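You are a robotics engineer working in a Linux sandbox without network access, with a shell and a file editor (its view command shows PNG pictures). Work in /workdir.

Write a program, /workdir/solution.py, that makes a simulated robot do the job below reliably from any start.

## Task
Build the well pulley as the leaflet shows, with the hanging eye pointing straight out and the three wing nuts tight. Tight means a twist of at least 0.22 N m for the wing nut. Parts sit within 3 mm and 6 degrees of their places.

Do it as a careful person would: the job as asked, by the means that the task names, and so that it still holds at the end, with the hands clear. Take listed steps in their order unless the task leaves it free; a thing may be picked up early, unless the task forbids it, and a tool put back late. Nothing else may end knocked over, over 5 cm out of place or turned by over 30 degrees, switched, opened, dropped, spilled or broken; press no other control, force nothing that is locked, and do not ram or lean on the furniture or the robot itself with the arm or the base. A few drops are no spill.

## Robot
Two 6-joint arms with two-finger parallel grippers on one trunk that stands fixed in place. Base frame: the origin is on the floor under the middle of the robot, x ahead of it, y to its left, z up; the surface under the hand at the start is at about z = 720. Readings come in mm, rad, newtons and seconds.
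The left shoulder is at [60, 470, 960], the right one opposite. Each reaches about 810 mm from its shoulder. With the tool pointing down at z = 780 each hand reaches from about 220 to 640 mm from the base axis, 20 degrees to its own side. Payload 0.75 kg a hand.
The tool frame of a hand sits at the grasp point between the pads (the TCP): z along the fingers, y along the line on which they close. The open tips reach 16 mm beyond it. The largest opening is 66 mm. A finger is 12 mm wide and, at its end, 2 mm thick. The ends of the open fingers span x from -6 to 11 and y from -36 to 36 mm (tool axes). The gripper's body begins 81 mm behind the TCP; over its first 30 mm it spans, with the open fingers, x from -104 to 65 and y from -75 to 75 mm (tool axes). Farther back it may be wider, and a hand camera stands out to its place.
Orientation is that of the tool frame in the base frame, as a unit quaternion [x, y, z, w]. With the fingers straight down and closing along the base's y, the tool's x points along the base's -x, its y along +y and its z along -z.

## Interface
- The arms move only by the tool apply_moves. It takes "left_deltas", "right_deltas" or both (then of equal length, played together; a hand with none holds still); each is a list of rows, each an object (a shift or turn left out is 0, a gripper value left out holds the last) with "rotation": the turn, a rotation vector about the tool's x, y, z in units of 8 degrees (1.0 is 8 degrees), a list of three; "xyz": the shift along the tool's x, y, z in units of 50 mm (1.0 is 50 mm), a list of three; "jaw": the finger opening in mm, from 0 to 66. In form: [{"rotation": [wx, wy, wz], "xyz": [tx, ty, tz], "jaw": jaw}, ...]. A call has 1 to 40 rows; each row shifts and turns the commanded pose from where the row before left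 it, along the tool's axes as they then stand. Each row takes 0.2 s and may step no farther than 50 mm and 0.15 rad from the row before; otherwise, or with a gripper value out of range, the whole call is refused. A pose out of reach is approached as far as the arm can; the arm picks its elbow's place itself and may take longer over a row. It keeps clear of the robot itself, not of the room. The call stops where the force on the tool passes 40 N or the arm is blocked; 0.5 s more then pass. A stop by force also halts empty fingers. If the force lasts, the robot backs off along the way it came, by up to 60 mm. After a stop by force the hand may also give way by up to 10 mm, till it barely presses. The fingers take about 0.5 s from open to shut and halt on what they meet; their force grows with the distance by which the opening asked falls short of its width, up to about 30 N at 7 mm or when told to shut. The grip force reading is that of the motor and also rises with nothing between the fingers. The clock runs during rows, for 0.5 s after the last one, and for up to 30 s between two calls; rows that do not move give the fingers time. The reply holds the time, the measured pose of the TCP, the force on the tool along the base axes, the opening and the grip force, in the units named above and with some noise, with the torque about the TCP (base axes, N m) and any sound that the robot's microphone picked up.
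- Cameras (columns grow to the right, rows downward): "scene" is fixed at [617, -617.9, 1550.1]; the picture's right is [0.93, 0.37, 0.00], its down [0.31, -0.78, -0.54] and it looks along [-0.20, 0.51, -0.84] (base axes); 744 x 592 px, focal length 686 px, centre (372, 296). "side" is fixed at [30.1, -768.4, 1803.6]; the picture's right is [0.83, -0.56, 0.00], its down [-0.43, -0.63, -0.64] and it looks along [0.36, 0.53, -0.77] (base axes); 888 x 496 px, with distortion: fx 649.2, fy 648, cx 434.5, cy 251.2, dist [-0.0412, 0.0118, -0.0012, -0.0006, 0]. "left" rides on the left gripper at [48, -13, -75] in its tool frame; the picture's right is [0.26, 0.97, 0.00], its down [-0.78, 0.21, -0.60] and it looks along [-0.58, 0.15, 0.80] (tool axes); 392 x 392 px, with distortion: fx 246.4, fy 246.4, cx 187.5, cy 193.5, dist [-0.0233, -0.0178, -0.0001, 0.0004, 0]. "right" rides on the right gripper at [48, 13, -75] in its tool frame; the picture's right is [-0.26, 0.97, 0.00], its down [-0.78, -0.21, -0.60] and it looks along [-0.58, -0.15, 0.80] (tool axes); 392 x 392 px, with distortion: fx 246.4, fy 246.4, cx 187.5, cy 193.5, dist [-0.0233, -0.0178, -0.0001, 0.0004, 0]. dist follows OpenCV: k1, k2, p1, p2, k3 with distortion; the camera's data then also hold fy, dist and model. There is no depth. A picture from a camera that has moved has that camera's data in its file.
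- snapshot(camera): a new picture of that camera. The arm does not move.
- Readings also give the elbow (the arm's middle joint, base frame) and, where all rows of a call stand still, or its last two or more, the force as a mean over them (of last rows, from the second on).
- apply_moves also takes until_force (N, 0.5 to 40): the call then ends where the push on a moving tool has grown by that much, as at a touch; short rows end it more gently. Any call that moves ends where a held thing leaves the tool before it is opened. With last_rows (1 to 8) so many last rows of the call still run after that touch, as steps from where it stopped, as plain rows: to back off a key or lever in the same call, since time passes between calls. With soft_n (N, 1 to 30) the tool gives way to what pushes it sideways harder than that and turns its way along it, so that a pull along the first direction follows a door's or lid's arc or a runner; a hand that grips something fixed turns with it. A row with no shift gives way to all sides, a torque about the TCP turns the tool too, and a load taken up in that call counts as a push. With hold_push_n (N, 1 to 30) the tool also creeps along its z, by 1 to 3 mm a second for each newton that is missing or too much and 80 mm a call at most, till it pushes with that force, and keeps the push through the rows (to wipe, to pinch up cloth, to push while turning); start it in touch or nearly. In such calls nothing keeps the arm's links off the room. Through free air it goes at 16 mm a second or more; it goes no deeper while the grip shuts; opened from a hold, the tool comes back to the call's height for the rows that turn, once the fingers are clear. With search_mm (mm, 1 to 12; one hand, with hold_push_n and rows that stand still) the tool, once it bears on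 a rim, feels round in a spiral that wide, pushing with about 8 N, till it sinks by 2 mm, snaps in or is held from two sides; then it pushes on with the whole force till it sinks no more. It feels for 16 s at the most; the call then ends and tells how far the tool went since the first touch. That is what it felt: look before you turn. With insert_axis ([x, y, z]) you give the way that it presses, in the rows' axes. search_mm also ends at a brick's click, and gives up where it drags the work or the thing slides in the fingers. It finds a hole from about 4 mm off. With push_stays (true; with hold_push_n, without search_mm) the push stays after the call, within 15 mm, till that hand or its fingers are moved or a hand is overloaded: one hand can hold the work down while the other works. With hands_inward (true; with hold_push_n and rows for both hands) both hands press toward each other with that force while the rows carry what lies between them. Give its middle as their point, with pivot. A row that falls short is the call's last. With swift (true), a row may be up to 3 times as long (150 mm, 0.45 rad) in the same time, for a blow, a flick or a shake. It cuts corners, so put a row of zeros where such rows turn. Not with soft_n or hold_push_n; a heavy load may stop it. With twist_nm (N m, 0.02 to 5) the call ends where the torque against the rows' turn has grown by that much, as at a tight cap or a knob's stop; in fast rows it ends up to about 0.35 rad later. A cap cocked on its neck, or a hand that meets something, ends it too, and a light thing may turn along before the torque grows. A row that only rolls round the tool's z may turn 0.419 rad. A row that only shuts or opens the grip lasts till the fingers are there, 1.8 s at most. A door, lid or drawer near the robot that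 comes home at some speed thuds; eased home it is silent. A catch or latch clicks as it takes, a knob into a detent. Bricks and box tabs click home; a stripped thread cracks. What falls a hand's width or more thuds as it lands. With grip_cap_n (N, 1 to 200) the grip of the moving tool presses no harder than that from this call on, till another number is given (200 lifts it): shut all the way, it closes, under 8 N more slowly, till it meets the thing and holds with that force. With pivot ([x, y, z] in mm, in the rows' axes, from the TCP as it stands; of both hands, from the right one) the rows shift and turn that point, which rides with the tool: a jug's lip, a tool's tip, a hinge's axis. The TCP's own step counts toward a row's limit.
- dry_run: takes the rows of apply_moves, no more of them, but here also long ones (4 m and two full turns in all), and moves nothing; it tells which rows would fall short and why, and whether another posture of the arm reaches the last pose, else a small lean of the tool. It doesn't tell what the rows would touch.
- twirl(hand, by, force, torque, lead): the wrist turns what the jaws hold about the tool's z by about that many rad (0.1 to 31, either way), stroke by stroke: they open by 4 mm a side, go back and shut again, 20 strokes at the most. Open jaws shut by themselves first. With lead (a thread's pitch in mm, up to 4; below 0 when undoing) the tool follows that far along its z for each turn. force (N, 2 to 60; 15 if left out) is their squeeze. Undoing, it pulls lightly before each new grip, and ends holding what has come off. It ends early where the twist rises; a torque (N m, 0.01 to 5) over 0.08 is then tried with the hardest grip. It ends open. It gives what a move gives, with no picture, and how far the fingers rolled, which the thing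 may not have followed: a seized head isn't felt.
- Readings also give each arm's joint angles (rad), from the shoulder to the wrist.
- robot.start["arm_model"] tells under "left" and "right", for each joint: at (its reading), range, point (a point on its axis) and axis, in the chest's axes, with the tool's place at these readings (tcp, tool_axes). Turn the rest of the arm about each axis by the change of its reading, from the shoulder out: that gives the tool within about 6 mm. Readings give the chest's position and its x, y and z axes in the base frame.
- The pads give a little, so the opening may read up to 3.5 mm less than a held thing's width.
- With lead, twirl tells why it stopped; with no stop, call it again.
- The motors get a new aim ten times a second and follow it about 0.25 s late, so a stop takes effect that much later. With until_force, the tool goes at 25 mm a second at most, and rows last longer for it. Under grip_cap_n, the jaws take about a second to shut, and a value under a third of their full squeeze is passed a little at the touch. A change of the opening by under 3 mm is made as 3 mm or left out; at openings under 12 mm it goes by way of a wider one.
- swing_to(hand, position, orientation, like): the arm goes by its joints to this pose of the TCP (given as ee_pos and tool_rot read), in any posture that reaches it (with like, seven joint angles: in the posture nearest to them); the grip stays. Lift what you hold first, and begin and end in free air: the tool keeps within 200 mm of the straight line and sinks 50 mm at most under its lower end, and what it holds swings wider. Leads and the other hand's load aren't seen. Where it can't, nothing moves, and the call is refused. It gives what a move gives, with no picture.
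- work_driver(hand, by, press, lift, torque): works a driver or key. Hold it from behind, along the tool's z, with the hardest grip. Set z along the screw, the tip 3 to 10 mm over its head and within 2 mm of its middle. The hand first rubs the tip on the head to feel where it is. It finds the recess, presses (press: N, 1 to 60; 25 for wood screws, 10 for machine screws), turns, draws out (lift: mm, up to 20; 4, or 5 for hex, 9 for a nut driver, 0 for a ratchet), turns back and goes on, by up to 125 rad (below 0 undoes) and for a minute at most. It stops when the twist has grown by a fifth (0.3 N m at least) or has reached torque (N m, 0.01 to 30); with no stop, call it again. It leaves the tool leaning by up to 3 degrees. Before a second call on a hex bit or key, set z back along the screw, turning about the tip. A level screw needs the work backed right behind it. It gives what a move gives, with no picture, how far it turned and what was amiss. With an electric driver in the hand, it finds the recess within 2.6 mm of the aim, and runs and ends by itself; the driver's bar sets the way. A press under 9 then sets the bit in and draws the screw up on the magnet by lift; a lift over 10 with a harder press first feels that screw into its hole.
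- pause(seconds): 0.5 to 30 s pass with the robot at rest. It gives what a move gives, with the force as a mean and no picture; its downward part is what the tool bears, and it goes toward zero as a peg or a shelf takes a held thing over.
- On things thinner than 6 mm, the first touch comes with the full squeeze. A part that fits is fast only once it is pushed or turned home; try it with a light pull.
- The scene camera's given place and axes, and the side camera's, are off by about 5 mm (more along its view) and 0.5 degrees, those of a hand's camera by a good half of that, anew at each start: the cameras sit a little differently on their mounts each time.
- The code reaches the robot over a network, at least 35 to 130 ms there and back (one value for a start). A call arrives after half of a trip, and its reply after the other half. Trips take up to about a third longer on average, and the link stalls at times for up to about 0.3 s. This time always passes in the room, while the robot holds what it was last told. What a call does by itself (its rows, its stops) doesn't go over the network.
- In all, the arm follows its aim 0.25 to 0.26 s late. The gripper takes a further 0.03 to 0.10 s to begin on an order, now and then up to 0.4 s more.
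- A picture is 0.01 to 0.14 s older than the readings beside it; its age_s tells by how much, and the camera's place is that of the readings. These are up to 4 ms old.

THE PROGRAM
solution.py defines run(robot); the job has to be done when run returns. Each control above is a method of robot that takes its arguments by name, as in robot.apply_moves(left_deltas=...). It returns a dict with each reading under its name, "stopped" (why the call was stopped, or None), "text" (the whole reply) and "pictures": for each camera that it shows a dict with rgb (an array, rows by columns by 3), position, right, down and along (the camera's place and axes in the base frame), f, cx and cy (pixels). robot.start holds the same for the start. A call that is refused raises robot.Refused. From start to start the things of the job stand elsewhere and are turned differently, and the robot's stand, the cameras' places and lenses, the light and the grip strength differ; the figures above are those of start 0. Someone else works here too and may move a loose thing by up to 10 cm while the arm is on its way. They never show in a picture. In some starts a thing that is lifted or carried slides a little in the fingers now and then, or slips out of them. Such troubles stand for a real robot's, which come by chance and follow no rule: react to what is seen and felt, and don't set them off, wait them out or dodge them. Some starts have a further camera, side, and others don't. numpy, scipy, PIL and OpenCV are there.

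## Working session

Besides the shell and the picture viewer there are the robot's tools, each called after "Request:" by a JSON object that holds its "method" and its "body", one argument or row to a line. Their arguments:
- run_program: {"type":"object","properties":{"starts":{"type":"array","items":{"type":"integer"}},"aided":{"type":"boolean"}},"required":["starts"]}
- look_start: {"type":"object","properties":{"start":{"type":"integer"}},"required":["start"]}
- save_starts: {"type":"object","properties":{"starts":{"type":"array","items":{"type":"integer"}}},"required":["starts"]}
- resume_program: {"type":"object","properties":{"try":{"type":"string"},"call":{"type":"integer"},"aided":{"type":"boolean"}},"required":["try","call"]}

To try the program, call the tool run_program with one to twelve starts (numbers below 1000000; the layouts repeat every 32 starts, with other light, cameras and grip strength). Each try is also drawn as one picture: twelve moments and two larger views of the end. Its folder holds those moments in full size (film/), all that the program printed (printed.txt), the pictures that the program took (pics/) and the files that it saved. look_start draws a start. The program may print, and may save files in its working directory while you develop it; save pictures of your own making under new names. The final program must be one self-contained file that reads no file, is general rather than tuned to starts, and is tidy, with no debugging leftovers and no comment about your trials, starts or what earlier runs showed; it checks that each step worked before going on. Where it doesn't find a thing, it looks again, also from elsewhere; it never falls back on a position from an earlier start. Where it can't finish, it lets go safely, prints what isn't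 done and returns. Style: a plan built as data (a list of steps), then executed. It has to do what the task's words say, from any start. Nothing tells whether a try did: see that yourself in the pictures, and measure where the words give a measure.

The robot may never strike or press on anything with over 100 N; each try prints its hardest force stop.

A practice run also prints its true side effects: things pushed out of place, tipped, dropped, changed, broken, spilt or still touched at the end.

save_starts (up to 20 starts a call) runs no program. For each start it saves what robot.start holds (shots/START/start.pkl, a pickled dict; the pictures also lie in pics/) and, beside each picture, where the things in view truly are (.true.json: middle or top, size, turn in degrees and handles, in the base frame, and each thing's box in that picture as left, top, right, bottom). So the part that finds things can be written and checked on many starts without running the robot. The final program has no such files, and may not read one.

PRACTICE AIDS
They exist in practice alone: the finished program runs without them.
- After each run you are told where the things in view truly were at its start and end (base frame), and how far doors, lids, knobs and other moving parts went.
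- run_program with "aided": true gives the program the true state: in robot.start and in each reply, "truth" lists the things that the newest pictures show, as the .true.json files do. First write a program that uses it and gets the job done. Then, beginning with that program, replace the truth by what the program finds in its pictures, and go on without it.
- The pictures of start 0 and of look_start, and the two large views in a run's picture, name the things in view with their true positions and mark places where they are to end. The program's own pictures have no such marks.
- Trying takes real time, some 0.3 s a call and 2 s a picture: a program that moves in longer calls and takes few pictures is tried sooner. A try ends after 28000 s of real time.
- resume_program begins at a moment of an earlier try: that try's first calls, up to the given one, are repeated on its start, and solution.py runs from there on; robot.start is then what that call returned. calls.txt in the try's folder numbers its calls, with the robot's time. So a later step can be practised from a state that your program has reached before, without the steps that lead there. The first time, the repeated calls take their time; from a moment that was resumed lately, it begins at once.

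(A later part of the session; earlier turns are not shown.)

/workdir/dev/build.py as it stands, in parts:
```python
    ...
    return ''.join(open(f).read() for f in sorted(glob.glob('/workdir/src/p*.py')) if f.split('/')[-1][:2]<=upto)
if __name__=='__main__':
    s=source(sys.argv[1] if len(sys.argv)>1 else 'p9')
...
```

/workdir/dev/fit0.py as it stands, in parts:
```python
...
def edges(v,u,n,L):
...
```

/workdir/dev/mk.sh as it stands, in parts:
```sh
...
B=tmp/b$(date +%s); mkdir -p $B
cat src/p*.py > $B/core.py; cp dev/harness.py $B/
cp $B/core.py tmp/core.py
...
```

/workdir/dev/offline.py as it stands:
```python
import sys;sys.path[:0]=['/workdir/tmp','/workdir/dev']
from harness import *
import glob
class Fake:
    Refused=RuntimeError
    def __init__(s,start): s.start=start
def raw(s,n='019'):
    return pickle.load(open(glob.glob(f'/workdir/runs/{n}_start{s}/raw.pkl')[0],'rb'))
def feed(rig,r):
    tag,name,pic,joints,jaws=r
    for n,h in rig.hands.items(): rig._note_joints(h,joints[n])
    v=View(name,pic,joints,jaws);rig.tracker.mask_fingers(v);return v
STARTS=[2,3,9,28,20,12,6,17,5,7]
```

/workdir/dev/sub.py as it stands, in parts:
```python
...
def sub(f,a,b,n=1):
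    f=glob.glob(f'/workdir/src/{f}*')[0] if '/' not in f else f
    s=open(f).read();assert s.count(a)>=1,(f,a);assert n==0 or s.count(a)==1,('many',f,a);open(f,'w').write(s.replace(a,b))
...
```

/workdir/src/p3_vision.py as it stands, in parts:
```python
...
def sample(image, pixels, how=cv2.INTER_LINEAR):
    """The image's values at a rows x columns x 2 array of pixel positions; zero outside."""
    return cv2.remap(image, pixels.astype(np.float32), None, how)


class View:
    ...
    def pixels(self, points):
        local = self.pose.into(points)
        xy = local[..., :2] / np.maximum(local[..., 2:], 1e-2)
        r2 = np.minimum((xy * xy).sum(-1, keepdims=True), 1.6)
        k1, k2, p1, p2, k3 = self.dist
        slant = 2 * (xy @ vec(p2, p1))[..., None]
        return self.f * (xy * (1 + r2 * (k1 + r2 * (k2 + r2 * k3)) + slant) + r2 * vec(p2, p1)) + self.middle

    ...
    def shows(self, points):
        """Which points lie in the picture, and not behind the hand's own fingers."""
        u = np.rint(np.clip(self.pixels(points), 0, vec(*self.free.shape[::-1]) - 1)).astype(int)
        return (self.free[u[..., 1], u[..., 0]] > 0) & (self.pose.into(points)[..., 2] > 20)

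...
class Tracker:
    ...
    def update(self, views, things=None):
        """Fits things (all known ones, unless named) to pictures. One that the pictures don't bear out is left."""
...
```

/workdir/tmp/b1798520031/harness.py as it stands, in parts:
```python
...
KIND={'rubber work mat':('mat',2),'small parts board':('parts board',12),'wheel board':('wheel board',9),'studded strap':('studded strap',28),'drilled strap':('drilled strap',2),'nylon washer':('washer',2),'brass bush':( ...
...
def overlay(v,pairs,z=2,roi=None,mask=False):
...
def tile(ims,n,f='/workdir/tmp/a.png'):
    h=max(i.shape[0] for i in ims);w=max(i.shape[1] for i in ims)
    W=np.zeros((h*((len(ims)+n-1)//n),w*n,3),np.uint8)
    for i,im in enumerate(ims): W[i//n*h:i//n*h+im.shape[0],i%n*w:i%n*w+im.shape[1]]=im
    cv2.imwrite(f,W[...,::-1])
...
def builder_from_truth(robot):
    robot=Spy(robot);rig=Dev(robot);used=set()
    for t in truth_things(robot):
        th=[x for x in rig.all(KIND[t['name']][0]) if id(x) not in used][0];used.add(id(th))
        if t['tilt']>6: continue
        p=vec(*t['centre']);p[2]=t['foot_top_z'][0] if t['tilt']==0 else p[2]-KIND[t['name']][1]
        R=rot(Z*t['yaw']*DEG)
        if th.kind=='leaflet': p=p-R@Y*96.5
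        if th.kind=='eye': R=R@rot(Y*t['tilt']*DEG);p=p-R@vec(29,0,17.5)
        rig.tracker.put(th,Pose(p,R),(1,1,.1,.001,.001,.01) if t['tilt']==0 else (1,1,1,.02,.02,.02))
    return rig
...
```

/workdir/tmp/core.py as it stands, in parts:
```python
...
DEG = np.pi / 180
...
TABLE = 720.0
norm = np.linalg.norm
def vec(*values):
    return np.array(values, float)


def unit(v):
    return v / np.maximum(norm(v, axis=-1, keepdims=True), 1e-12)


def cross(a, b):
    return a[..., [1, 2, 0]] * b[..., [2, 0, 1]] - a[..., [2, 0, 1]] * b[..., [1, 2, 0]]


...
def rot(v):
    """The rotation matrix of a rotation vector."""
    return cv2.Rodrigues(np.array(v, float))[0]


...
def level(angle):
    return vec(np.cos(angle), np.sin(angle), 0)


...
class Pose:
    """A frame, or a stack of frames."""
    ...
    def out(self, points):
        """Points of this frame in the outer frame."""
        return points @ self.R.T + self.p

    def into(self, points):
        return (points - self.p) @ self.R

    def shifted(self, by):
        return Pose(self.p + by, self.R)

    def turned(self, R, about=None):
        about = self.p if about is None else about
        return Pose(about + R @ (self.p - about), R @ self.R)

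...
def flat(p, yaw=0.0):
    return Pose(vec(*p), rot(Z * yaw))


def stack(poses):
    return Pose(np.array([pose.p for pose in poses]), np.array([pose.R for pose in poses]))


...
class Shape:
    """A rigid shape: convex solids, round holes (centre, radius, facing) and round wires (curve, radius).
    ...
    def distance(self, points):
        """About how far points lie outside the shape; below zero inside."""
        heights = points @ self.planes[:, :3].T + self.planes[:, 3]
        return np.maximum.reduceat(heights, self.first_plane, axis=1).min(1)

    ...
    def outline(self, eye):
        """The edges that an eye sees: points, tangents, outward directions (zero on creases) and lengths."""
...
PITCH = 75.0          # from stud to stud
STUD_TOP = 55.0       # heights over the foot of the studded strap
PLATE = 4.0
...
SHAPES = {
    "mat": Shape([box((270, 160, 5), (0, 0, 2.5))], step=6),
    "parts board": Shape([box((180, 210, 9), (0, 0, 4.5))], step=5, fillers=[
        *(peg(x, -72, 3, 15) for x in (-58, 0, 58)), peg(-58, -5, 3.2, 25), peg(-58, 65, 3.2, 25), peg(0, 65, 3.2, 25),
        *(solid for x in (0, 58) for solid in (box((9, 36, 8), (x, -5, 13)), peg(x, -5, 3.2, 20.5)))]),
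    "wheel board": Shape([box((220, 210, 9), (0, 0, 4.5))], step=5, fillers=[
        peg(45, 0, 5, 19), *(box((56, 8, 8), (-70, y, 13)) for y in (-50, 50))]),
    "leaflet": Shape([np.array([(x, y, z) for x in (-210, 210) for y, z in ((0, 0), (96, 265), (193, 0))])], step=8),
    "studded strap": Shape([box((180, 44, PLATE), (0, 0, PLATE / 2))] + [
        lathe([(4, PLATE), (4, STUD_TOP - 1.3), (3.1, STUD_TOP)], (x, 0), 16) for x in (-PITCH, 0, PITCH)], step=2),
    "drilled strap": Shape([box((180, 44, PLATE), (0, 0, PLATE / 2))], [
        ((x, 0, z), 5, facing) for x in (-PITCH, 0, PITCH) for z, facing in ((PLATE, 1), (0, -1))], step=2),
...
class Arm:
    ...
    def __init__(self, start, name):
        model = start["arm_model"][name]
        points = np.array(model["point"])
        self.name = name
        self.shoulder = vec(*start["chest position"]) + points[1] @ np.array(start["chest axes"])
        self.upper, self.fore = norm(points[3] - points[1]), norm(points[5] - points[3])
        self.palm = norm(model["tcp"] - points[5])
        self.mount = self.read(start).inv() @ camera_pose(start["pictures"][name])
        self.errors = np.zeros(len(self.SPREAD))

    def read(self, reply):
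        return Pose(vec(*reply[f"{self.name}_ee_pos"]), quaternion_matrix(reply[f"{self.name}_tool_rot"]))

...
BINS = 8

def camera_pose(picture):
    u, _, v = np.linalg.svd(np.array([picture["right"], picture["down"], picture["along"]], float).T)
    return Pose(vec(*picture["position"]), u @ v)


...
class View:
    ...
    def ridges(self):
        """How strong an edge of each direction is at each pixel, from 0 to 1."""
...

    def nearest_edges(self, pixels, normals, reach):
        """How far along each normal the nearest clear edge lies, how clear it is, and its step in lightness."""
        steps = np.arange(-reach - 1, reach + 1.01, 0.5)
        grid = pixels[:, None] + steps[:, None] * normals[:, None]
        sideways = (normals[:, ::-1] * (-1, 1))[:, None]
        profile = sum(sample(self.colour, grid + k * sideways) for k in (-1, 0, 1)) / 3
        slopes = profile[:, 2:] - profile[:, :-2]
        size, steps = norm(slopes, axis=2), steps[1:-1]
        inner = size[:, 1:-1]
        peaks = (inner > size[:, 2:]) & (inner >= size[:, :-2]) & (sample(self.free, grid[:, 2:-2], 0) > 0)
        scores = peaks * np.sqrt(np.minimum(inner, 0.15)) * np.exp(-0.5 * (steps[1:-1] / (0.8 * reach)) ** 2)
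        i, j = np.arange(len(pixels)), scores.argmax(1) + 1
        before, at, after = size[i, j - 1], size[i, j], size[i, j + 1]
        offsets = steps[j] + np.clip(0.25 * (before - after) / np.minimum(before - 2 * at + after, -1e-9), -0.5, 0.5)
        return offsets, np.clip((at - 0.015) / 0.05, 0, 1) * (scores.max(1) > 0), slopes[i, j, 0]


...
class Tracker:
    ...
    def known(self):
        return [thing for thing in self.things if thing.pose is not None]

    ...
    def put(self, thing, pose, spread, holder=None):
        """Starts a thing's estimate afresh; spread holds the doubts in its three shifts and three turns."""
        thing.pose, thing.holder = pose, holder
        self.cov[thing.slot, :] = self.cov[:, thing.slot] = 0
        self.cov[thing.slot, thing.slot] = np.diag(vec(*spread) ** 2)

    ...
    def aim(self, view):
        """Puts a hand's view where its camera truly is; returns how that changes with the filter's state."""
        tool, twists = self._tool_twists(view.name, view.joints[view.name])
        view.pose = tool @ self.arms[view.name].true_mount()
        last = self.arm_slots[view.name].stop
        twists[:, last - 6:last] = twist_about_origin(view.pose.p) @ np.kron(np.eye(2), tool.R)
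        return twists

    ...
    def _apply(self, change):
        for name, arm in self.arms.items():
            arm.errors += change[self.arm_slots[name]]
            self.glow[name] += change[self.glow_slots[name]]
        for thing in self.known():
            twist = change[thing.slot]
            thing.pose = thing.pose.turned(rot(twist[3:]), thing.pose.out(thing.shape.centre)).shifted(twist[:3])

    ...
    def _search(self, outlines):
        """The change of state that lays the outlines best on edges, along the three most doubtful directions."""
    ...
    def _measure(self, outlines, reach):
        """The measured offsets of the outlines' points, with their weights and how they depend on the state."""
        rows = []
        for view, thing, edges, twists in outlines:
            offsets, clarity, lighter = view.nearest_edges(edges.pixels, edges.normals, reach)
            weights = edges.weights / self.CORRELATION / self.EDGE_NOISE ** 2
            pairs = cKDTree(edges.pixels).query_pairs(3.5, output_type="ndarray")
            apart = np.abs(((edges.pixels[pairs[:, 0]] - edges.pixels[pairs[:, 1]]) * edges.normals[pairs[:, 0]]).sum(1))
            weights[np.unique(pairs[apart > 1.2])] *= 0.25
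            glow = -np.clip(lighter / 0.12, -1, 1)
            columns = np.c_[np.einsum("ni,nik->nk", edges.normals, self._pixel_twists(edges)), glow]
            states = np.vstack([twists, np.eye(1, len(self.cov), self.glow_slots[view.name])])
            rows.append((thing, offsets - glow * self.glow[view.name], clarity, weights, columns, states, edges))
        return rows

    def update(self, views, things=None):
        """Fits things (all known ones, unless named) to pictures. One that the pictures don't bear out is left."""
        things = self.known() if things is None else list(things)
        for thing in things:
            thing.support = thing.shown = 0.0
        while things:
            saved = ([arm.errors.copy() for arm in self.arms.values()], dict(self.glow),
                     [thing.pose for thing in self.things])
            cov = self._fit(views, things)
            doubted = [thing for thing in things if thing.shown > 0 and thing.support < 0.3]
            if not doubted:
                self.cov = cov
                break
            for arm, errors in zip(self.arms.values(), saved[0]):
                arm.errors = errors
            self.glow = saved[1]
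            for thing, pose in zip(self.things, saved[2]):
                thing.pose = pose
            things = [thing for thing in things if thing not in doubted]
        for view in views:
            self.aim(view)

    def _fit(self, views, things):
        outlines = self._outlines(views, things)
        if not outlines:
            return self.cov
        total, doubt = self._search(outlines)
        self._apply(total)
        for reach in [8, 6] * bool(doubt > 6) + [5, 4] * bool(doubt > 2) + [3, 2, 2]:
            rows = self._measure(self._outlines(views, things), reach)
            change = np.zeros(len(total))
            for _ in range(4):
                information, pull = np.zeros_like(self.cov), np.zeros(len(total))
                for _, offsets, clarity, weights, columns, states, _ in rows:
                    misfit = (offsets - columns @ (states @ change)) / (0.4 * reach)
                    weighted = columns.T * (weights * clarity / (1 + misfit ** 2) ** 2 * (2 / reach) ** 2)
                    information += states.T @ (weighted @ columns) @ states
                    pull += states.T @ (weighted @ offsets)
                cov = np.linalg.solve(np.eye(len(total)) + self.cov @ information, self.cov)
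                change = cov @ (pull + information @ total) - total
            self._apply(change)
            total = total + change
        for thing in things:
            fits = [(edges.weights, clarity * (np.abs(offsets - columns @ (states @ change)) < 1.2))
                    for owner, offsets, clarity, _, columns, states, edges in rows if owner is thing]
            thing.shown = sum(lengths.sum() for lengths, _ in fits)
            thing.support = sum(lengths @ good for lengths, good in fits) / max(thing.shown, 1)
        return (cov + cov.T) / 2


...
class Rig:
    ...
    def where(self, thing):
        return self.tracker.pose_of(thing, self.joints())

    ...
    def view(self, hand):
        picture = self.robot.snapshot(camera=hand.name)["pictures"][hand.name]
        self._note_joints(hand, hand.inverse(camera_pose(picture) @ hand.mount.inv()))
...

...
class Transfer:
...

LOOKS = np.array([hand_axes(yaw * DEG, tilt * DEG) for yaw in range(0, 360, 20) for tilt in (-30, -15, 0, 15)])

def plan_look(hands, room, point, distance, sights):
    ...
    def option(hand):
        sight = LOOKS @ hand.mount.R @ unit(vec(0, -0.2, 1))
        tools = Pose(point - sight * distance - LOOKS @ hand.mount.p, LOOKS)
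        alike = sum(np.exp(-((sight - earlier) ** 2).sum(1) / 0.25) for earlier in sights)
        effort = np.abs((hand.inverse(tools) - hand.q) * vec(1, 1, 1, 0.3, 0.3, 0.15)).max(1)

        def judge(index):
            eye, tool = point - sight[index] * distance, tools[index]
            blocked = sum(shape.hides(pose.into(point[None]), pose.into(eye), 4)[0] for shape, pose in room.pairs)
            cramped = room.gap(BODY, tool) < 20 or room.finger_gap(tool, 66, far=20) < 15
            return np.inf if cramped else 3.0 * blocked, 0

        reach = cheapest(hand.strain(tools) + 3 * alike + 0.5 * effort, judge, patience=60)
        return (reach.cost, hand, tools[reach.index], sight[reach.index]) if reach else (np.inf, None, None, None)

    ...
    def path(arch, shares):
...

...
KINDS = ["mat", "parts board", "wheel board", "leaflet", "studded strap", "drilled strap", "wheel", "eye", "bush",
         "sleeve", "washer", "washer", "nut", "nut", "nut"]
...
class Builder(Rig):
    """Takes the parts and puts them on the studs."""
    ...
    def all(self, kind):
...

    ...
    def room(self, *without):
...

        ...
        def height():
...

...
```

View /workdir/tmp/a.png

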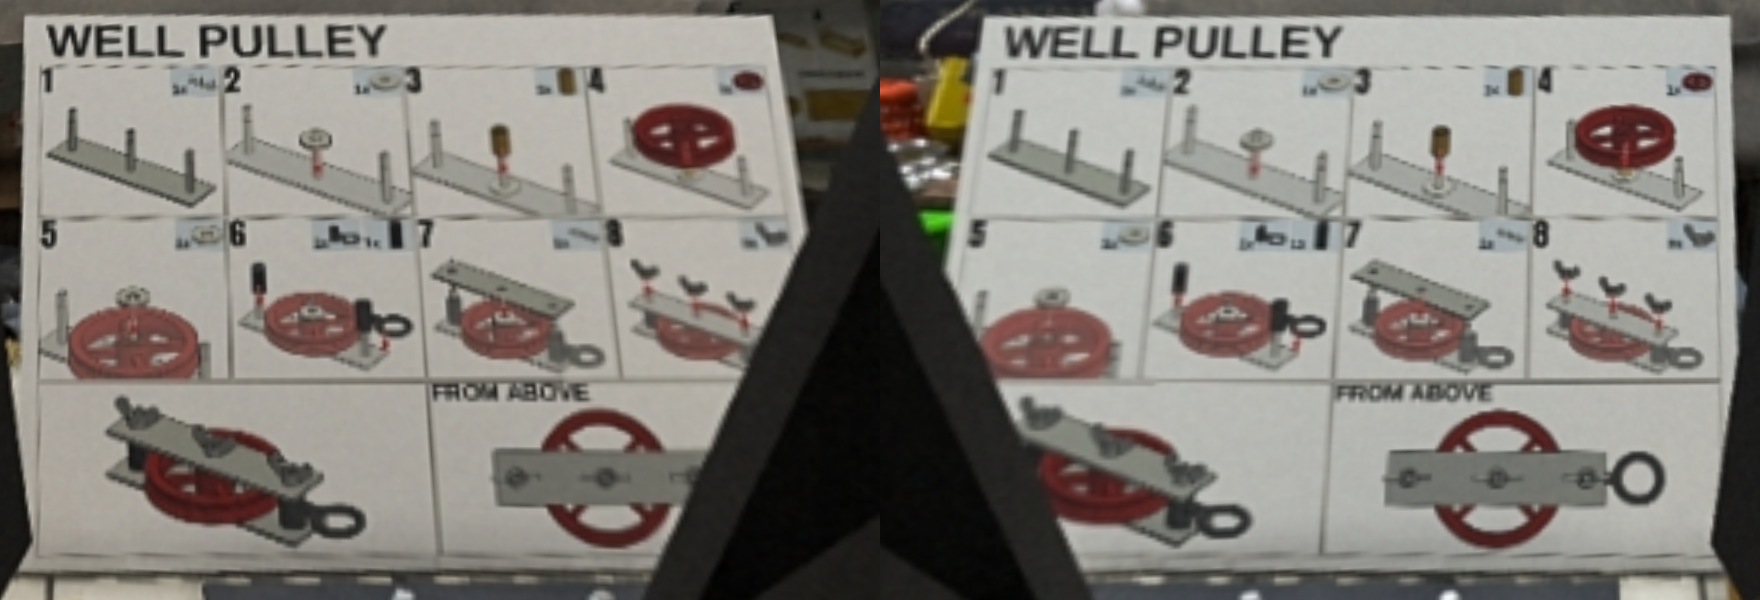

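```bash
cd /workdir; python3 - <<'E'
import sys;sys.path[:0]=['/workdir/dev']
from offline import *
for s in (3,2,9):
    start,R,err=raw(s);rig=builder_from_truth(Fake(start));V=[];L=rig.all('leaflet')[0];pose=L.pose;L.pose=None
    for r in R[:14]: v=feed(rig,r);rig.tracker.update([v]);V.append(v)
    for v in V: rig.tracker.aim(v)
    def rect(v,lean,off,step=1.):
        u,w=np.meshgrid(np.arange(-220,220,step),np.arange(310,-10,-step))
        P=pose.out(u[...,None]*X+w[...,None]*vec(0,np.sin(lean*DEG),np.cos(lean*DEG))+Y*off)
        return sample(v.colour,v.pixels(P)),v.shows(P)&(abs(u)<200)&(w>10)&(w<280),sample(v.rgb,v.pixels(P))
    res=[]
    for lean in np.arange(26,35,.5):
        for off in np.arange(-6,6.1,1):
            a,m,_=rect(V[6],lean,off,2);b,n,_=rect(V[13],lean,off,2);m&=n
            res.append((np.corrcoef(a[m][:,0],b[m][:,0])[0,1].round(3),lean,off))
    print(s,[tuple(map(float,r)) for r in sorted(res)[-2:]])
    if s==2:
        _,lean,off=max(res);A=[rect(v,30,0,.5) for v in (V[6],V[13])];im=np.where(A[1][1][...,None]|(np.arange(880)>440)[:,None],A[1][2],A[0][2]).copy()
        im[:,::40]//=2;im[20::40]//=2;tile([im],1)
E
```

```text
3 [(0.98, 30.5, -5.0), (0.983, 30.0, -3.0)]
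2 [(0.985, 30.0, -5.0), (0.986, 29.5, -4.0)]
9 [(0.984, 29.5, -4.0), (0.984, 30.0, -5.0)]
```

View /workdir/tmp/a.png

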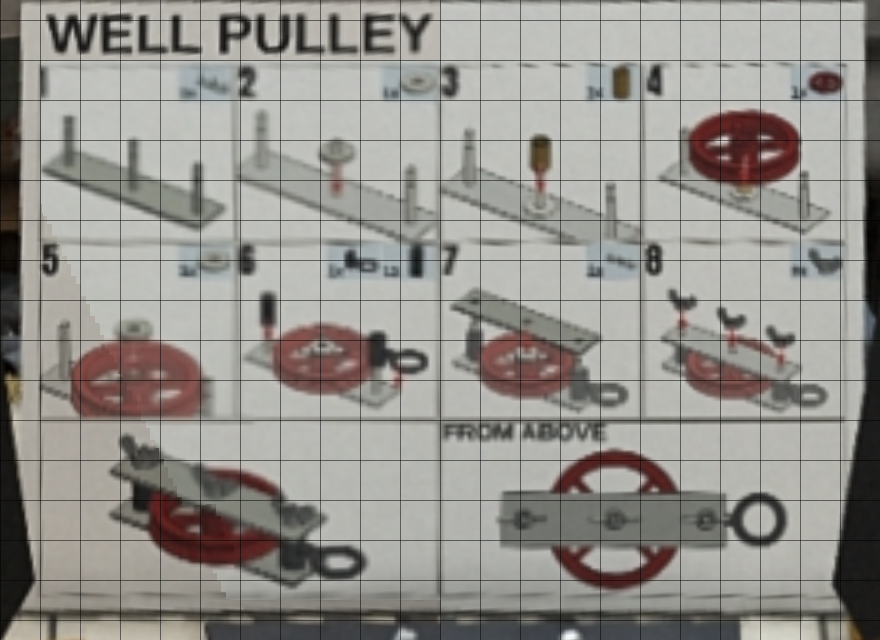

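```bash
cd /workdir; python3 - <<'E'
import sys;sys.path[:0]=['dev']
from sub import *
sub('p1','''    "leaflet": Shape([np.array([(x, y, z) for x in (-210, 210) for y, z in ((0, 0), (96, 265), (193, 0))])], step=8),''',
'''    "leaflet": Shape([np.array([(x, y, z) for x in (-211, 211) for y, z in ((0, 0), (155, 268), (197, 0))])], step=8),''')
sub('dev/harness.py',"p-R@Y*96.5","p-R@Y*100.5")
sub('p3','''        things = self.known() if things is None else list(things)
''','''        things = [thing for thing in (self.known() if things is None else things) if thing.kind != "leaflet"]
''')
E
cat > src/p6_finding.py <<'E'


# ------------------------------------------------------------------------------------------------------- finding

def ramp(value, none, full):
    return np.clip((value - none) / (full - none), 0, 1)


# How well a colour (lightness, warmth, redness) suits a material.
TINTS = {
    "wood": lambda light, warm, red: ramp(warm, 0.35, 0.55),
    "rubber": lambda light, warm, red: ramp(light, 1.42, 1.25) * ramp(warm, 0.3, 0.15),
    "red": lambda light, warm, red: ramp(2 * red - warm, 0.1, 0.35),
    "brass": lambda light, warm, red: ramp(warm, 0.8, 1.1) * ramp(warm - 2 * red, 0, 0.3),
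    "black": lambda light, warm, red: ramp(light, 1.35, 1.05) * ramp(warm, 0.6, 0.4),
    "pale": lambda light, warm, red: ramp(light, 1.15, 1.4) * ramp(warm, 0.45, 0.25),
    "grey": lambda light, warm, red: ramp(light, 0.75, 0.95) * ramp(warm, 0.65, 0.4),
}


@dataclass(frozen=True)
class Looks:
    """A part's material, and how it comes to rest: turns about its x and y and the period of its yaw, in degrees."""
    tint: str
    rests: tuple


LOOKS = {
    "studded strap": Looks("pale", ((0, 0, 180),)),
    "drilled strap": Looks("pale", ((0, 0, 180),)),
    "wheel": Looks("red", ((0, 0, 90), (12, 0, 360))),
    "eye": Looks("black", ((0, 5, 360), (0, 19, 360), (90, -15, 360))),
    "washer": Looks("pale", ((0, 0, 1),)),
    "bush": Looks("brass", ((0, 0, 1), (90, 0, 180))),
    "sleeve": Looks("black", ((0, 0, 1), (90, 0, 180))),
    "nut": Looks("grey", ((0, 0, 180), (85, 0, 360), (117, 0, 360), (170, 0, 360))),
}
# The red wheels on the leaflet: across it, up along it, half width and half height.
PRINTED_WHEELS = [(152, 239, 28, 18), (-152, 120, 33, 19), (-59, 133, 25, 18), (43, 130, 24, 18), (146, 125, 23, 13),
                  (-112, 52, 34, 24), (87, 76, 26, 10), (87, 28, 26, 10)]


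def turns(vectors):
    """The rotation matrices of many rotation vectors."""
    angles = norm(vectors, axis=1)[:, None, None]
    K = cross(np.eye(3), unit(vectors)[:, None])
    return np.eye(3) + np.sin(angles) * K + (1 - np.cos(angles)) * K @ K


def spread_directions(count):
    heights = 1 - (2 * np.arange(count) + 1) / count
    return np.array([level(2.39996 * i) * np.sqrt(1 - h * h) + Z * h for i, h in enumerate(heights)])


def climb(judge, pose, centre, steps, rounds=7):
    """Improves a pose by trying ever smaller changes to it; judge scores a stack of poses."""
    random = np.random.default_rng(0)
    for shrink in 0.75 ** np.arange(rounds):
        twists = random.normal(size=(120, 6)) * vec(*steps) * shrink
        R = turns(twists[:, 3:]) @ pose.R
        scores = judge(Pose(pose.out(centre) + twists[:, :3] - R @ centre, R))
        twist = twists[np.argsort(scores)[-10:]].mean(0)
        pose = pose.turned(rot(twist[3:]), pose.out(centre)).shifted(twist[:3])
    return pose


class Overhead(View):
    """A view as if its camera had looked straight down. Its layers hold the evidence for edges and materials."""

    HEIGHT = TABLE + 10

    def __init__(self, view, cell, corner, size, hiders):
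        eye = view.pose.p
        rise = eye[2] - self.HEIGHT
        xs, ys = (corner[i] + cell * np.arange(size[i]) for i in (0, 1))
        ground = np.dstack([*np.meshgrid(xs, ys[::-1]), np.full(size[::-1], self.HEIGHT)])
        super().__init__(view.name, {
            "rgb": sample(view.rgb, view.pixels(ground)), "position": eye, "right": X, "down": -Y, "along": -Z,
            "f": rise / cell, "cx": (eye[0] - xs[0]) / cell + 0.5, "cy": (ys[-1] - eye[1]) / cell + 0.5}, None, None)
        slant = norm(ground - eye, axis=2) / rise
        self.free &= view.shows(ground) & (slant < 1.9)
        for shape, pose in hiders:
            for solid in shape.solids:
                corners = pose.out(solid)
                corners[:, 2] = np.minimum(corners[:, 2], eye[2] - 20)
                cv2.fillConvexPoly(self.free, cv2.convexHull(self.pixels(corners).astype(np.int32)), 0)
        self.weight = cv2.erode(self.free, np.ones((3, 3))) * np.minimum(1, 1.6 / slant ** 2)
        self.tints = {name: suits(*np.moveaxis(self.colour, 2, 0)) for name, suits in TINTS.items()}
        clutter = cv2.blur(self.ridges().mean(0), (15, 15))
        self.layers = np.rint(100 * self.weight * np.array(
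            [*(self.ridges() - 0.15 - clutter), *(tint - 0.65 for tint in self.tints.values())])).astype(np.int8)
        self._ridges = self.colour = None

    def pixels(self, points):
        offsets = points - self.pose.p
        return offsets[..., :2] * (self.f * (-1, 1)) / offsets[..., 2:] + self.middle


class Sketch:
    """A part's outline from all sides, as a fixed number of points, and some points inside it."""

    SIDES = spread_directions(400)
    POINTS = 56

    def __init__(self, kind):
        self.shape, self.looks = SHAPES[kind], LOOKS[kind]
        self.outlines = np.full((len(self.SIDES), 2, self.POINTS, 3), np.nan)
        inside = np.random.default_rng(0).uniform(self.shape.corners.min(0), self.shape.corners.max(0), (4000, 3))
        self.core = inside[(self.shape.distance(inside) < -1.2) & (norm(inside[:, :2], axis=1) > 6)][:20]
        self.rests = [rot(Z * yaw) @ rot(Y * pitch * DEG) @ rot(X * tilt * DEG) for tilt, pitch, period in self.looks.rests
                      for yaw in np.arange(0, period * DEG, 4 / self.shape.radius)]

    def resting(self, turns, levels):
        """The poses, with the centre over the origin, in which the part's lowest point has these heights."""
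        R = np.array(turns)
        lowest = (R[:, 2] @ (self.shape.corners - self.shape.centre).T).min(1)
        return Pose(np.vstack([np.outer(TABLE + height - lowest, Z) - R @ self.shape.centre for height in levels]),
                    np.tile(R, (len(levels), 1, 1)))

    def _outlines_from(self, sides):
        for side in np.unique(sides[np.isnan(self.outlines[sides, 0, 0, 0])]):
            points, tangents, outward, lengths = self.shape.outline(self.shape.centre + 300 * self.SIDES[side])
            shares = np.cumsum(lengths * norm(cross(tangents, self.SIDES[side]), axis=1) * (1 + outward.any(1)))
            picked = np.searchsorted(shares, (np.arange(self.POINTS) + 0.5) / self.POINTS * shares[-1])
            self.outlines[side] = points[picked], points[picked] + tangents[picked]
        return self.outlines[sides]

    def cells(self, overhead, poses):
        """The layer, row and column at which each point of the sketch lies, for a stack of poses."""
        sights = overhead.pose.p - poses.p - poses.R @ self.shape.centre
        outlines = self._outlines_from((np.einsum("kj,kji->ki", sights, poses.R) @ self.SIDES.T).argmax(1))
        onward = poses.R.transpose(0, 2, 1)
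        pixels, ahead = (overhead.pixels(outlines[:, i] @ onward + poses.p[:, None]) for i in (0, 1))
        along = ahead - pixels
        bins = np.rint(np.arctan2(along[..., 0], -along[..., 1]) * BINS / np.pi).astype(int) % BINS
        pixels = np.rint(np.hstack([pixels, overhead.pixels(self.core @ onward + poses.p[:, None])])).astype(int)
        tint = np.full((len(bins), len(self.core)), BINS + list(TINTS).index(self.looks.tint))
        return np.hstack([bins, tint]), pixels[..., 1], pixels[..., 0]


SKETCHES = {kind: Sketch(kind) for kind in LOOKS}


@dataclass
class Sighting:
    """A pose at which pictures seem to show a part: the mean evidence, and the number of pictures that it is from."""
    kind: str
    pose: Pose
    evidence: float
    witnesses: float

    @property
    def merit(self):
        return self.evidence * self.witnesses / (self.witnesses + 0.7)


class Search:
    """A search of some views over a rectangle of the table, from corner low to corner high."""

    TILE = 32

    def __init__(self, views, low, high, cell, hiders=(), margin=130):
        self.cell, self.low = cell, vec(*low[:2])
        self.tiles = np.ceil((vec(*high[:2]) - self.low) / cell / self.TILE).astype(int)
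        self.margin = int(margin / cell)
        self.size = self.tiles * self.TILE + 2 * self.margin
        self.overheads = [Overhead(view, cell, self.low - self.margin * cell, self.size, hiders) for view in views]

    def ground(self, column, row):
        return np.r_[self.low + self.cell * (vec(column, self.size[1] - 1 - row) - self.margin), 0]

    def rectangles(self, tint, size, yaws, inside):
        """Where a rectangle of a material best lies, among the middles for which inside holds: score, middle, yaw."""
        weights = sum(overhead.weight for overhead in self.overheads)
        shares = sum(overhead.weight * (overhead.tints[tint] - 0.5) for overhead in self.overheads) / (weights + 0.3)
        steps = np.arange(-int(norm(size) / 2 / self.cell) - 8, int(norm(size) / 2 / self.cell) + 9) * self.cell
        offsets = np.dstack(np.meshgrid(steps, -steps))
        allowed = inside(*np.meshgrid(*(self.ground(0, 0)[i] + sign * self.cell * np.arange(self.size[i])
                                        for i, sign in ((0, 1), (1, -1)))))
        found = []
        for yaw in yaws:
            beyond = (np.abs(offsets @ rot(Z * yaw)[:2, :2]) - vec(*size) / 2).max(2)
            kernel = np.where(np.abs(beyond) < 22, -np.sign(beyond), 0.3 * (beyond < 0))
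            scores = cv2.filter2D(shares, -1, kernel / np.abs(kernel).sum(), borderType=cv2.BORDER_CONSTANT) * allowed
            row, column = np.unravel_index(scores.argmax(), scores.shape)
            found.append((2 * scores[row, column], self.ground(column, row), yaw))
        return max(found, key=lambda each: each[0])

    def _lookup(self, sketch, poses):
        """The summed evidence for each of a stack of poses, and the number of pictures that show it."""
        evidence, witnesses = np.zeros((2, len(poses.p)))
        for overhead in self.overheads:
            layers, rows, columns = sketch.cells(overhead, poses)
            rows, columns = np.clip(rows, 0, self.size[1] - 1), np.clip(columns, 0, self.size[0] - 1)
            evidence += overhead.layers[layers, rows, columns].mean(1) / 100
            witnesses += overhead.weight[rows, columns].mean(1)
        return evidence, witnesses

    def _sweep(self, sketch, poses):
        """For each tile the best of some poses, at the best place in it, with its evidence."""
        half, found = self.TILE // 2, []
        for i, j in np.ndindex(*self.tiles):
            column, row = self.margin + vec(i, j).astype(int) * self.TILE + half
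            placed = poses.shifted(self.ground(column, row))
            scores = np.zeros((len(poses.p), self.TILE, self.TILE), np.int32)
            for overhead in self.overheads:
                if overhead.weight[row - half:row + half, column - half:column + half].mean() > 0.1:
                    windows = np.lib.stride_tricks.sliding_window_view(overhead.layers, (self.TILE,) * 2, (1, 2))
                    layers, rows, columns = sketch.cells(overhead, placed)
                    rows, columns = (np.clip(index - half, 0, limit - 1)
                                     for index, limit in zip((rows, columns), windows.shape[1:]))
                    for point in range(0, layers.shape[1], 8):
                        some = np.s_[:, point:point + 8]
                        scores += windows[layers[some], rows[some], columns[some]].sum(1, dtype=np.int16)
            for top, left in ((0, 0), (0, half), (half, 0), (half, half)):
                quarter = scores[:, top:top + half, left:left + half]
                k, r, c = np.unravel_index(quarter.argmax(), quarter.shape)
                found.append((quarter[k, r, c], placed[k].shifted(vec(left + c - half, half - top - r, 0) * self.cell)))
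        return [pose for _, pose in sorted(found, key=lambda each: -each[0])]

    def refine(self, kind, pose):
        sketch = SKETCHES[kind]
        steps = vec(1.2, 1.2, 1.8, *[2 / sketch.shape.radius] * 3) * max(self.cell, 1)
        pose = climb(lambda poses: self._lookup(sketch, poses)[0], pose, sketch.shape.centre, steps)
        (evidence,), (witnesses,) = self._lookup(sketch, pose[None])
        return Sighting(kind, pose, evidence / max(witnesses, 0.1), witnesses)

    def sightings(self, kind, room, count, levels=(1, 8, 16)):
        """The likeliest places of a kind of part where the room has nothing else, best first."""
        sketch, found = SKETCHES[kind], []
        for pose in self._sweep(sketch, sketch.resting(sketch.rests, levels))[:6 * count]:
            others = [(sketch.shape, sighting.pose) for sighting in found]
            if len(found) < count and not overlaps(kind, pose, room.pairs + others):
                found.append(self.refine(kind, pose))
        return sorted(found, key=lambda sighting: -sighting.merit)


def overlaps(kind, pose, pairs):
    """Whether a part at a pose would take up the place of one of some (shape, pose) pairs."""
    core = pose.out(SKETCHES[kind].core)
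    return any((shape.distance(where.into(core)) < (-2 if shape.radius > 100 else 1.5)).mean() > 0.3 for shape, where in pairs)


def find_leaflet(views):
    """The pose of the leaflet, from the red wheels printed on it, and how well the pictures bear it out."""
    rings = [(u + scale * a * np.cos(turn), w + scale * b * np.sin(turn), sign) for scale, sign in ((0.65, 1), (1.7, -1))
             for u, w, a, b in PRINTED_WHEELS for turn in np.arange(6) * np.pi / 3]
    across, up, signs = np.array(rings).T
    points = np.outer(across, X) + np.outer(up, vec(0, np.sin(30 * DEG), np.cos(30 * DEG)))
    reds = [cv2.GaussianBlur(TINTS["red"](*np.moveaxis(view.colour, 2, 0)) * view.free, (0, 0), 2) for view in views]

    def judge(poses):
        placed = points @ poses.R.transpose(0, 2, 1) + poses.p[:, None]
        return sum(sample(red, view.pixels(placed)) @ signs for view, red in zip(views, reds)) * 2 / len(points)

    poses = stack([flat((x, y, TABLE), yaw * DEG) for x in range(480, 760, 14) for y in range(-230, 260, 14)
                   for yaw in (-105, -90, -75)])
    pose = climb(judge, poses[judge(poses).argmax()], Z * 0, (8, 8, 0, 0, 0, 0.07), 10)
    return pose, judge(pose[None])[0]
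E
sed -i 's/^LOOKS = np.array(\[hand_axes/OUTLOOKS = np.array([hand_axes/; s/sight = LOOKS @/sight = OUTLOOKS @/; s/- LOOKS @ hand.mount.p, LOOKS)/- OUTLOOKS @ hand.mount.p, OUTLOOKS)/' src/p5_planning.py
cat src/p*.py > tmp/core.py
cat > dev/f1.py <<'E'
import sys;sys.path[:0]=['/workdir/dev']
from offline import *
def tru(start,kind): return [t for t in start['truth'] if t['name'] in KIND and KIND[t['name']][0]==kind]
def grounds(rig,V,start,say=False):
    S=Search(V,(260,-520),(680,520),4,margin=60);out=''
    for kind,tint,size,inside in (('parts board','wood',(180,210),lambda x,y:y<-50),('wheel board','wood',(220,210),lambda x,y:y>50),('mat','rubber',(270,160),lambda x,y:x>300)):
        sc,p,yaw=S.rectangles(tint,size,np.arange(-130,-49,4)*DEG,inside)
        rig.tracker.put(rig.all(kind)[0],flat(p+Z*TABLE,yaw),(10,10,.1,.001,.001,.06))
        out+=' %.2f %s'%(sc,[(p-t['centre'])[:2] for t in tru(start,kind)][:1])
    for v in V: rig.tracker.update([v])
    for v in V: rig.tracker.aim(v)
    for kind in KINDS[:3]:
        th=rig.all(kind)[0];out+=''.join(' | %s %.1f'%((th.pose.p-t['centre'])[:2],th.pose.yaw/DEG-t['yaw']) for t in tru(start,kind))
    t0=time.time();p,sc=find_leaflet(V);rig.tracker.put(rig.all('leaflet')[0],p,np.zeros(6))
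    out+=' leaf %.2f %s %.1f %.1fs'%(sc,p.out(Y*100.5)[:2],p.yaw/DEG,time.time()-t0)
    if say: print(out.replace('array',''))
if __name__=='__main__':
  for s in STARTS:
    start,R,err=raw(s);rig=Builder(Fake(start));V=[feed(rig,r) for r in R[:14]]
    print(s,end='');grounds(rig,V,start,True)
E
time python3 dev/f1.py
```

```text
2 0.66 [([ 9., 10.])] 0.43 [([-17.,  -2.])] 0.56 [([-1., 13.])] | [-1.7  1.6] -0.6 | [-5.8  1.1] -0.7 | [-1.6 -2.2] -0.6 leaf 3.20 [746.6  -9.6] -90.3 0.2s
3 0.48 [([17., -2.])] 0.63 [([-1., -1.])] 0.55 [([-2.,  2.])] | [-2.9  0.6] -0.3 | [-2.9  0.2] 0.0 | [-3.   0.2] -0.1 leaf 2.47 [647.6  -8.6] -89.4 0.3s
9 0.67 [([-1.,  4.])] 0.52 [([-6., -6.])] 0.58 [([-7., -1.])] | [-1.9 -6.2] -0.5 | [-1.7  3.8] 0.2 | [ 0.8 -5.6] -0.9 leaf 2.35 [697.5  36.5] -90.3 0.2s
28 0.54 [([11.,  4.])] 0.50 [([3., 7.])] 0.60 [([7., 8.])] | [-0.8  2.6] 0.5 | [0.2 2.6] 0.1 | [-2.7  3.8] -0.2 leaf 2.98 [698.8  44.3] -89.7 0.3s
20 0.48 [([2., 0.])] 0.57 [([-5., 14.])] 0.59 [([ -1., -17.])] | [ 3.3 -4.8] -0.6 | [ 0.7 -5.1] -0.2 | [ 5.9 -3.9] -0.8 leaf 2.74 [653.6  34.7] -90.2 0.3s
12 0.65 [([  3., -10.])] 0.56 [([  3., -64.])] 0.59 [([  5., -11.])] | [  6.6 -12.9] 1.6 | [0.2 3.2] 0.7 | [  1.9 -50.8] 1.7 leaf 2.27 [704.5 103.7] -89.3 0.3s
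6 0.72 [([-1., 16.])] 0.49 [([-3.,  7.])] 0.70 [([-9., 14.])] | [ 3.6 -3.8] -0.6 | [-13.1  31.8] 0.8 | [ 5.4 -2.7] -0.3 leaf 1.10 [617.8 -63.3] -105.6 0.3s
17 0.72 [([-7.,  6.])] 0.34 [([ 19., -27.])] 0.56 [([-15.,   7.])] | [  4.1 -14.4] 0.2 | [0.3 2.1] 0.2 | [  5.8 -12.4] -0.1 leaf 2.36 [749.3 -18.3] -91.9 0.3s
5 0.60 [([ -6., -21.])] 0.57 [([-14.,  -7.])] 0.54 [([ -3., -19.])] | [7.4 4.6] 0.3 | [9.2 3.9] 0.5 | [6.2 4.1] 0.3 leaf 2.79 [707.7  -3.5] -89.4 0.3s
7 0.58 [([  1., -28.])] 0.48 [([-1.,  6.])] 0.44 [([ 11., -22.])] | [ 2.6 -0.8] 0.3 | [ 2.  -0.8] -0.1 | [1.9 0.1] 0.4 leaf 2.68 [752.2 -59.3] -89.5 0.3s
real	0m13.469s
user	0m13.321s
sys	0m0.124s
```

```bash
cd /workdir; python3 - <<'E'
import sys;sys.path[:0]=['dev']
from sub import *
s=open('src/p6_finding.py').read()
i=s.index('def ramp(');j=s.index('@dataclass(frozen=True)\nclass Looks')
tints=s[i:j];open('src/p6_finding.py','w').write(s[:i]+s[j:])
sub('p3','def camera_pose(',tints.rstrip()+'\nGROUNDS = {"parts board": "wood", "wheel board": "wood", "mat": "rubber"}\n\n\ndef camera_pose(')
sub('p3','''    def nearest_edges(self''','''    def tint(self, material):
        return TINTS[material](*np.moveaxis(self.colour, 2, 0))

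    def material_edges(self, pixels, normals, reach, material):
        """How far along each outward normal a material ends, and how clearly."""
        steps = np.arange(-reach - 8, reach + 8) + 0.5
        grid = pixels[:, None] + steps[:, None] * normals[:, None]
        profile = (sample(self.tint(material), grid) - 0.5) * (sample(self.free, grid, 0) > 0)
        means = np.lib.stride_tricks.sliding_window_view(profile, 8, 1).mean(2)
        drops = means[:, :-8] - means[:, 8:]
        return drops.argmax(1) - reach, ramp(drops.max(1), 0.55, 0.8), np.zeros(len(pixels))

    def nearest_edges(self''')
sub('p3','''            offsets, clarity, lighter = view.nearest_edges(edges.pixels, edges.normals, reach)
''','''            if reach > 8:
                offsets, clarity, lighter = view.material_edges(edges.pixels, edges.normals, reach, GROUNDS[thing.kind])
                clarity *= edges.outer
            else:
                offsets, clarity, lighter = view.nearest_edges(edges.pixels, edges.normals, reach)
''')
sub('p3','def update(self, views, things=None):\n        """Fits things (all known ones, unless named) to pictures. One that the pictures don\'t bear out is left."""',
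'''def update(self, views, things=None, rough=False):
        """Fits things (all known ones, unless named) to pictures. One that the pictures don't bear out is left.

        A rough fit, of the mat and the boards alone, begins far off and goes by their materials at first.
        """''')
sub('p3','cov = self._fit(views, things)','cov = self._fit(views, things, rough)')
sub('p3','def _fit(self, views, things):','def _fit(self, views, things, rough):')
sub('p3','''        total, doubt = self._search(outlines)
        self._apply(total)
        for reach in [8, 6] * bool(doubt > 6)''','''        total, doubt = (np.zeros(len(self.cov)), 5) if rough else self._search(outlines)
        self._apply(total)
        for reach in [45, 30, 20, 12] * rough + [8, 6] * bool(doubt > 6)''')
sub('p6','TINTS["red"](*np.moveaxis(view.colour, 2, 0))','view.tint("red")')
sub('p6','{name: suits(*np.moveaxis(self.colour, 2, 0)) for name, suits in TINTS.items()}','{material: self.tint(material) for material in TINTS}')
sub('p6','''    poses = stack([flat((x, y, TABLE), yaw * DEG) for x in range(480, 760, 14) for y in range(-230, 260, 14)
                   for yaw in (-105, -90, -75)])''','''    poses = stack([flat((x, y, TABLE), yaw * DEG) for x in range(480, 760, 10) for y in range(-230, 260, 12)
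                   for yaw in range(-110, -60, 10)])''')
sub('/workdir/dev/f1.py',"    for v in V: rig.tracker.update([v])\n    for v in V: rig.tracker.aim(v)\n","    rig.tracker.update(V,rough=True)\n")
sub('/workdir/dev/f1.py',"(10,10,.1,.001,.001,.06)","(20,20,.1,.001,.001,.1)")
sub('/workdir/dev/f1.py',"' | %s %.1f'%((th.pose.p-t['centre'])[:2],th.pose.yaw/DEG-t['yaw'])","' | %s %.1f s%.2f'%((th.pose.p-t['centre'])[:2],th.pose.yaw/DEG-t['yaw'],th.support)")
sub('/workdir/dev/f1.py',"        out+=' %.2f %s'%(sc,[(p-t['centre'])[:2] for t in tru(start,kind)][:1])\n","")
E
cat src/p*.py > tmp/core.py; time python3 dev/f1.py
```

```text
2 | [ 7.4 -6. ] -0.8 s0.53 | [-6.6 -5.6] -0.9 s0.87 | [ 0.1 -5.1] -0.8 s0.96 leaf 3.41 [747.1 -17.6] -90.7 0.6s
3 | [-2.9  1.2] -0.3 s0.98 | [-3.1  0.4] -0.0 s0.87 | [-3.5  0.7] -0.0 s0.90 leaf 2.46 [647.4  -7.9] -89.3 0.6s
9 | [ 0.9 -1.8] -0.2 s0.90 | [ 0.  -1.8] -0.3 s0.87 | [ 1.9 -1.5] -0.6 s0.99 leaf 2.64 [700.8  38.1] -89.8 0.6s
28 | [-1.2  2.4] 0.5 s0.89 | [-0.2  2.4] 0.1 s0.83 | [-3.   3.5] -0.2 s0.90 leaf 2.97 [698.3  44.1] -89.7 0.6s
20 | [ 19.7 -22.3] -2.5 s0.58 | [  8.  -20.8] -2.2 s0.96 | [11.8 14.2] 1.5 s0.95 leaf 1.32 [670.2  64. ] -87.8 0.6s
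12 | [-0.4  1.4] 0.1 s0.87 | [0.3 2.3] 0.0 s0.95 | [ -1.2 -59.7] 0.2 s0.58 leaf 2.57 [700.4  92.4] -89.8 0.6s
6 | [ 0.5 -5.8] -0.9 s0.89 | [-1.8 -5.1] -0.7 s0.96 | [ 3.9 -4.5] -0.7 s0.90 leaf 2.38 [651.7 -66.8] -91.0 0.6s
17 | [ 4.6 -2.2] 0.0 s0.87 | [ 4.4 -2.9] -0.1 s0.88 | [ 4.6 -1.8] -0.2 s0.96 leaf 3.01 [755.4 -10.9] -89.8 0.6s
5 | [9.1 6.8] 0.5 s0.86 | [11.5  6. ] 0.6 s0.86 | [6.6 6.1] 0.5 s0.97 leaf 2.81 [709.5  -0.3] -89.2 0.7s
7 | [3.4 0.7] 0.3 s0.83 | [2.8 0.9] -0.0 s0.91 | [2.  1.5] 0.6 s0.97 leaf 2.68 [752.8 -57.4] -89.5 0.7s
real	0m14.226s
user	0m13.445s
sys	0m0.776s
```

```bash
cd /workdir; python3 - <<'E'
import sys;sys.path[:0]=['/workdir/dev']
from f1 import *
ims=[]
for s in (12,20,2):
    start,R,err=raw(s);rig=Builder(Fake(start));V=[feed(rig,r) for r in R[:14]]
    S=Search(V,(260,-520),(680,520),4,margin=60);W=sum(o.weight for o in S.overheads)
    f=lambda t:sum(o.weight*(o.tints[t]-.5) for o in S.overheads)/(W+.3)+.5
    ims.append(cv2.resize((np.dstack([f('wood'),f('rubber'),np.minimum(W/4,1)*.5])*255).astype(np.uint8),None,fx=1.3,fy=1.3))
    grounds(rig,V,start)
    for i in ((2,3,5) if s==12 else (5,12,13)): ims.append(overlay(V[i],[(t.shape,t.pose) for t in rig.tracker.known()],1))
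tile(ims,4)
E
```

```text
(no output)
```

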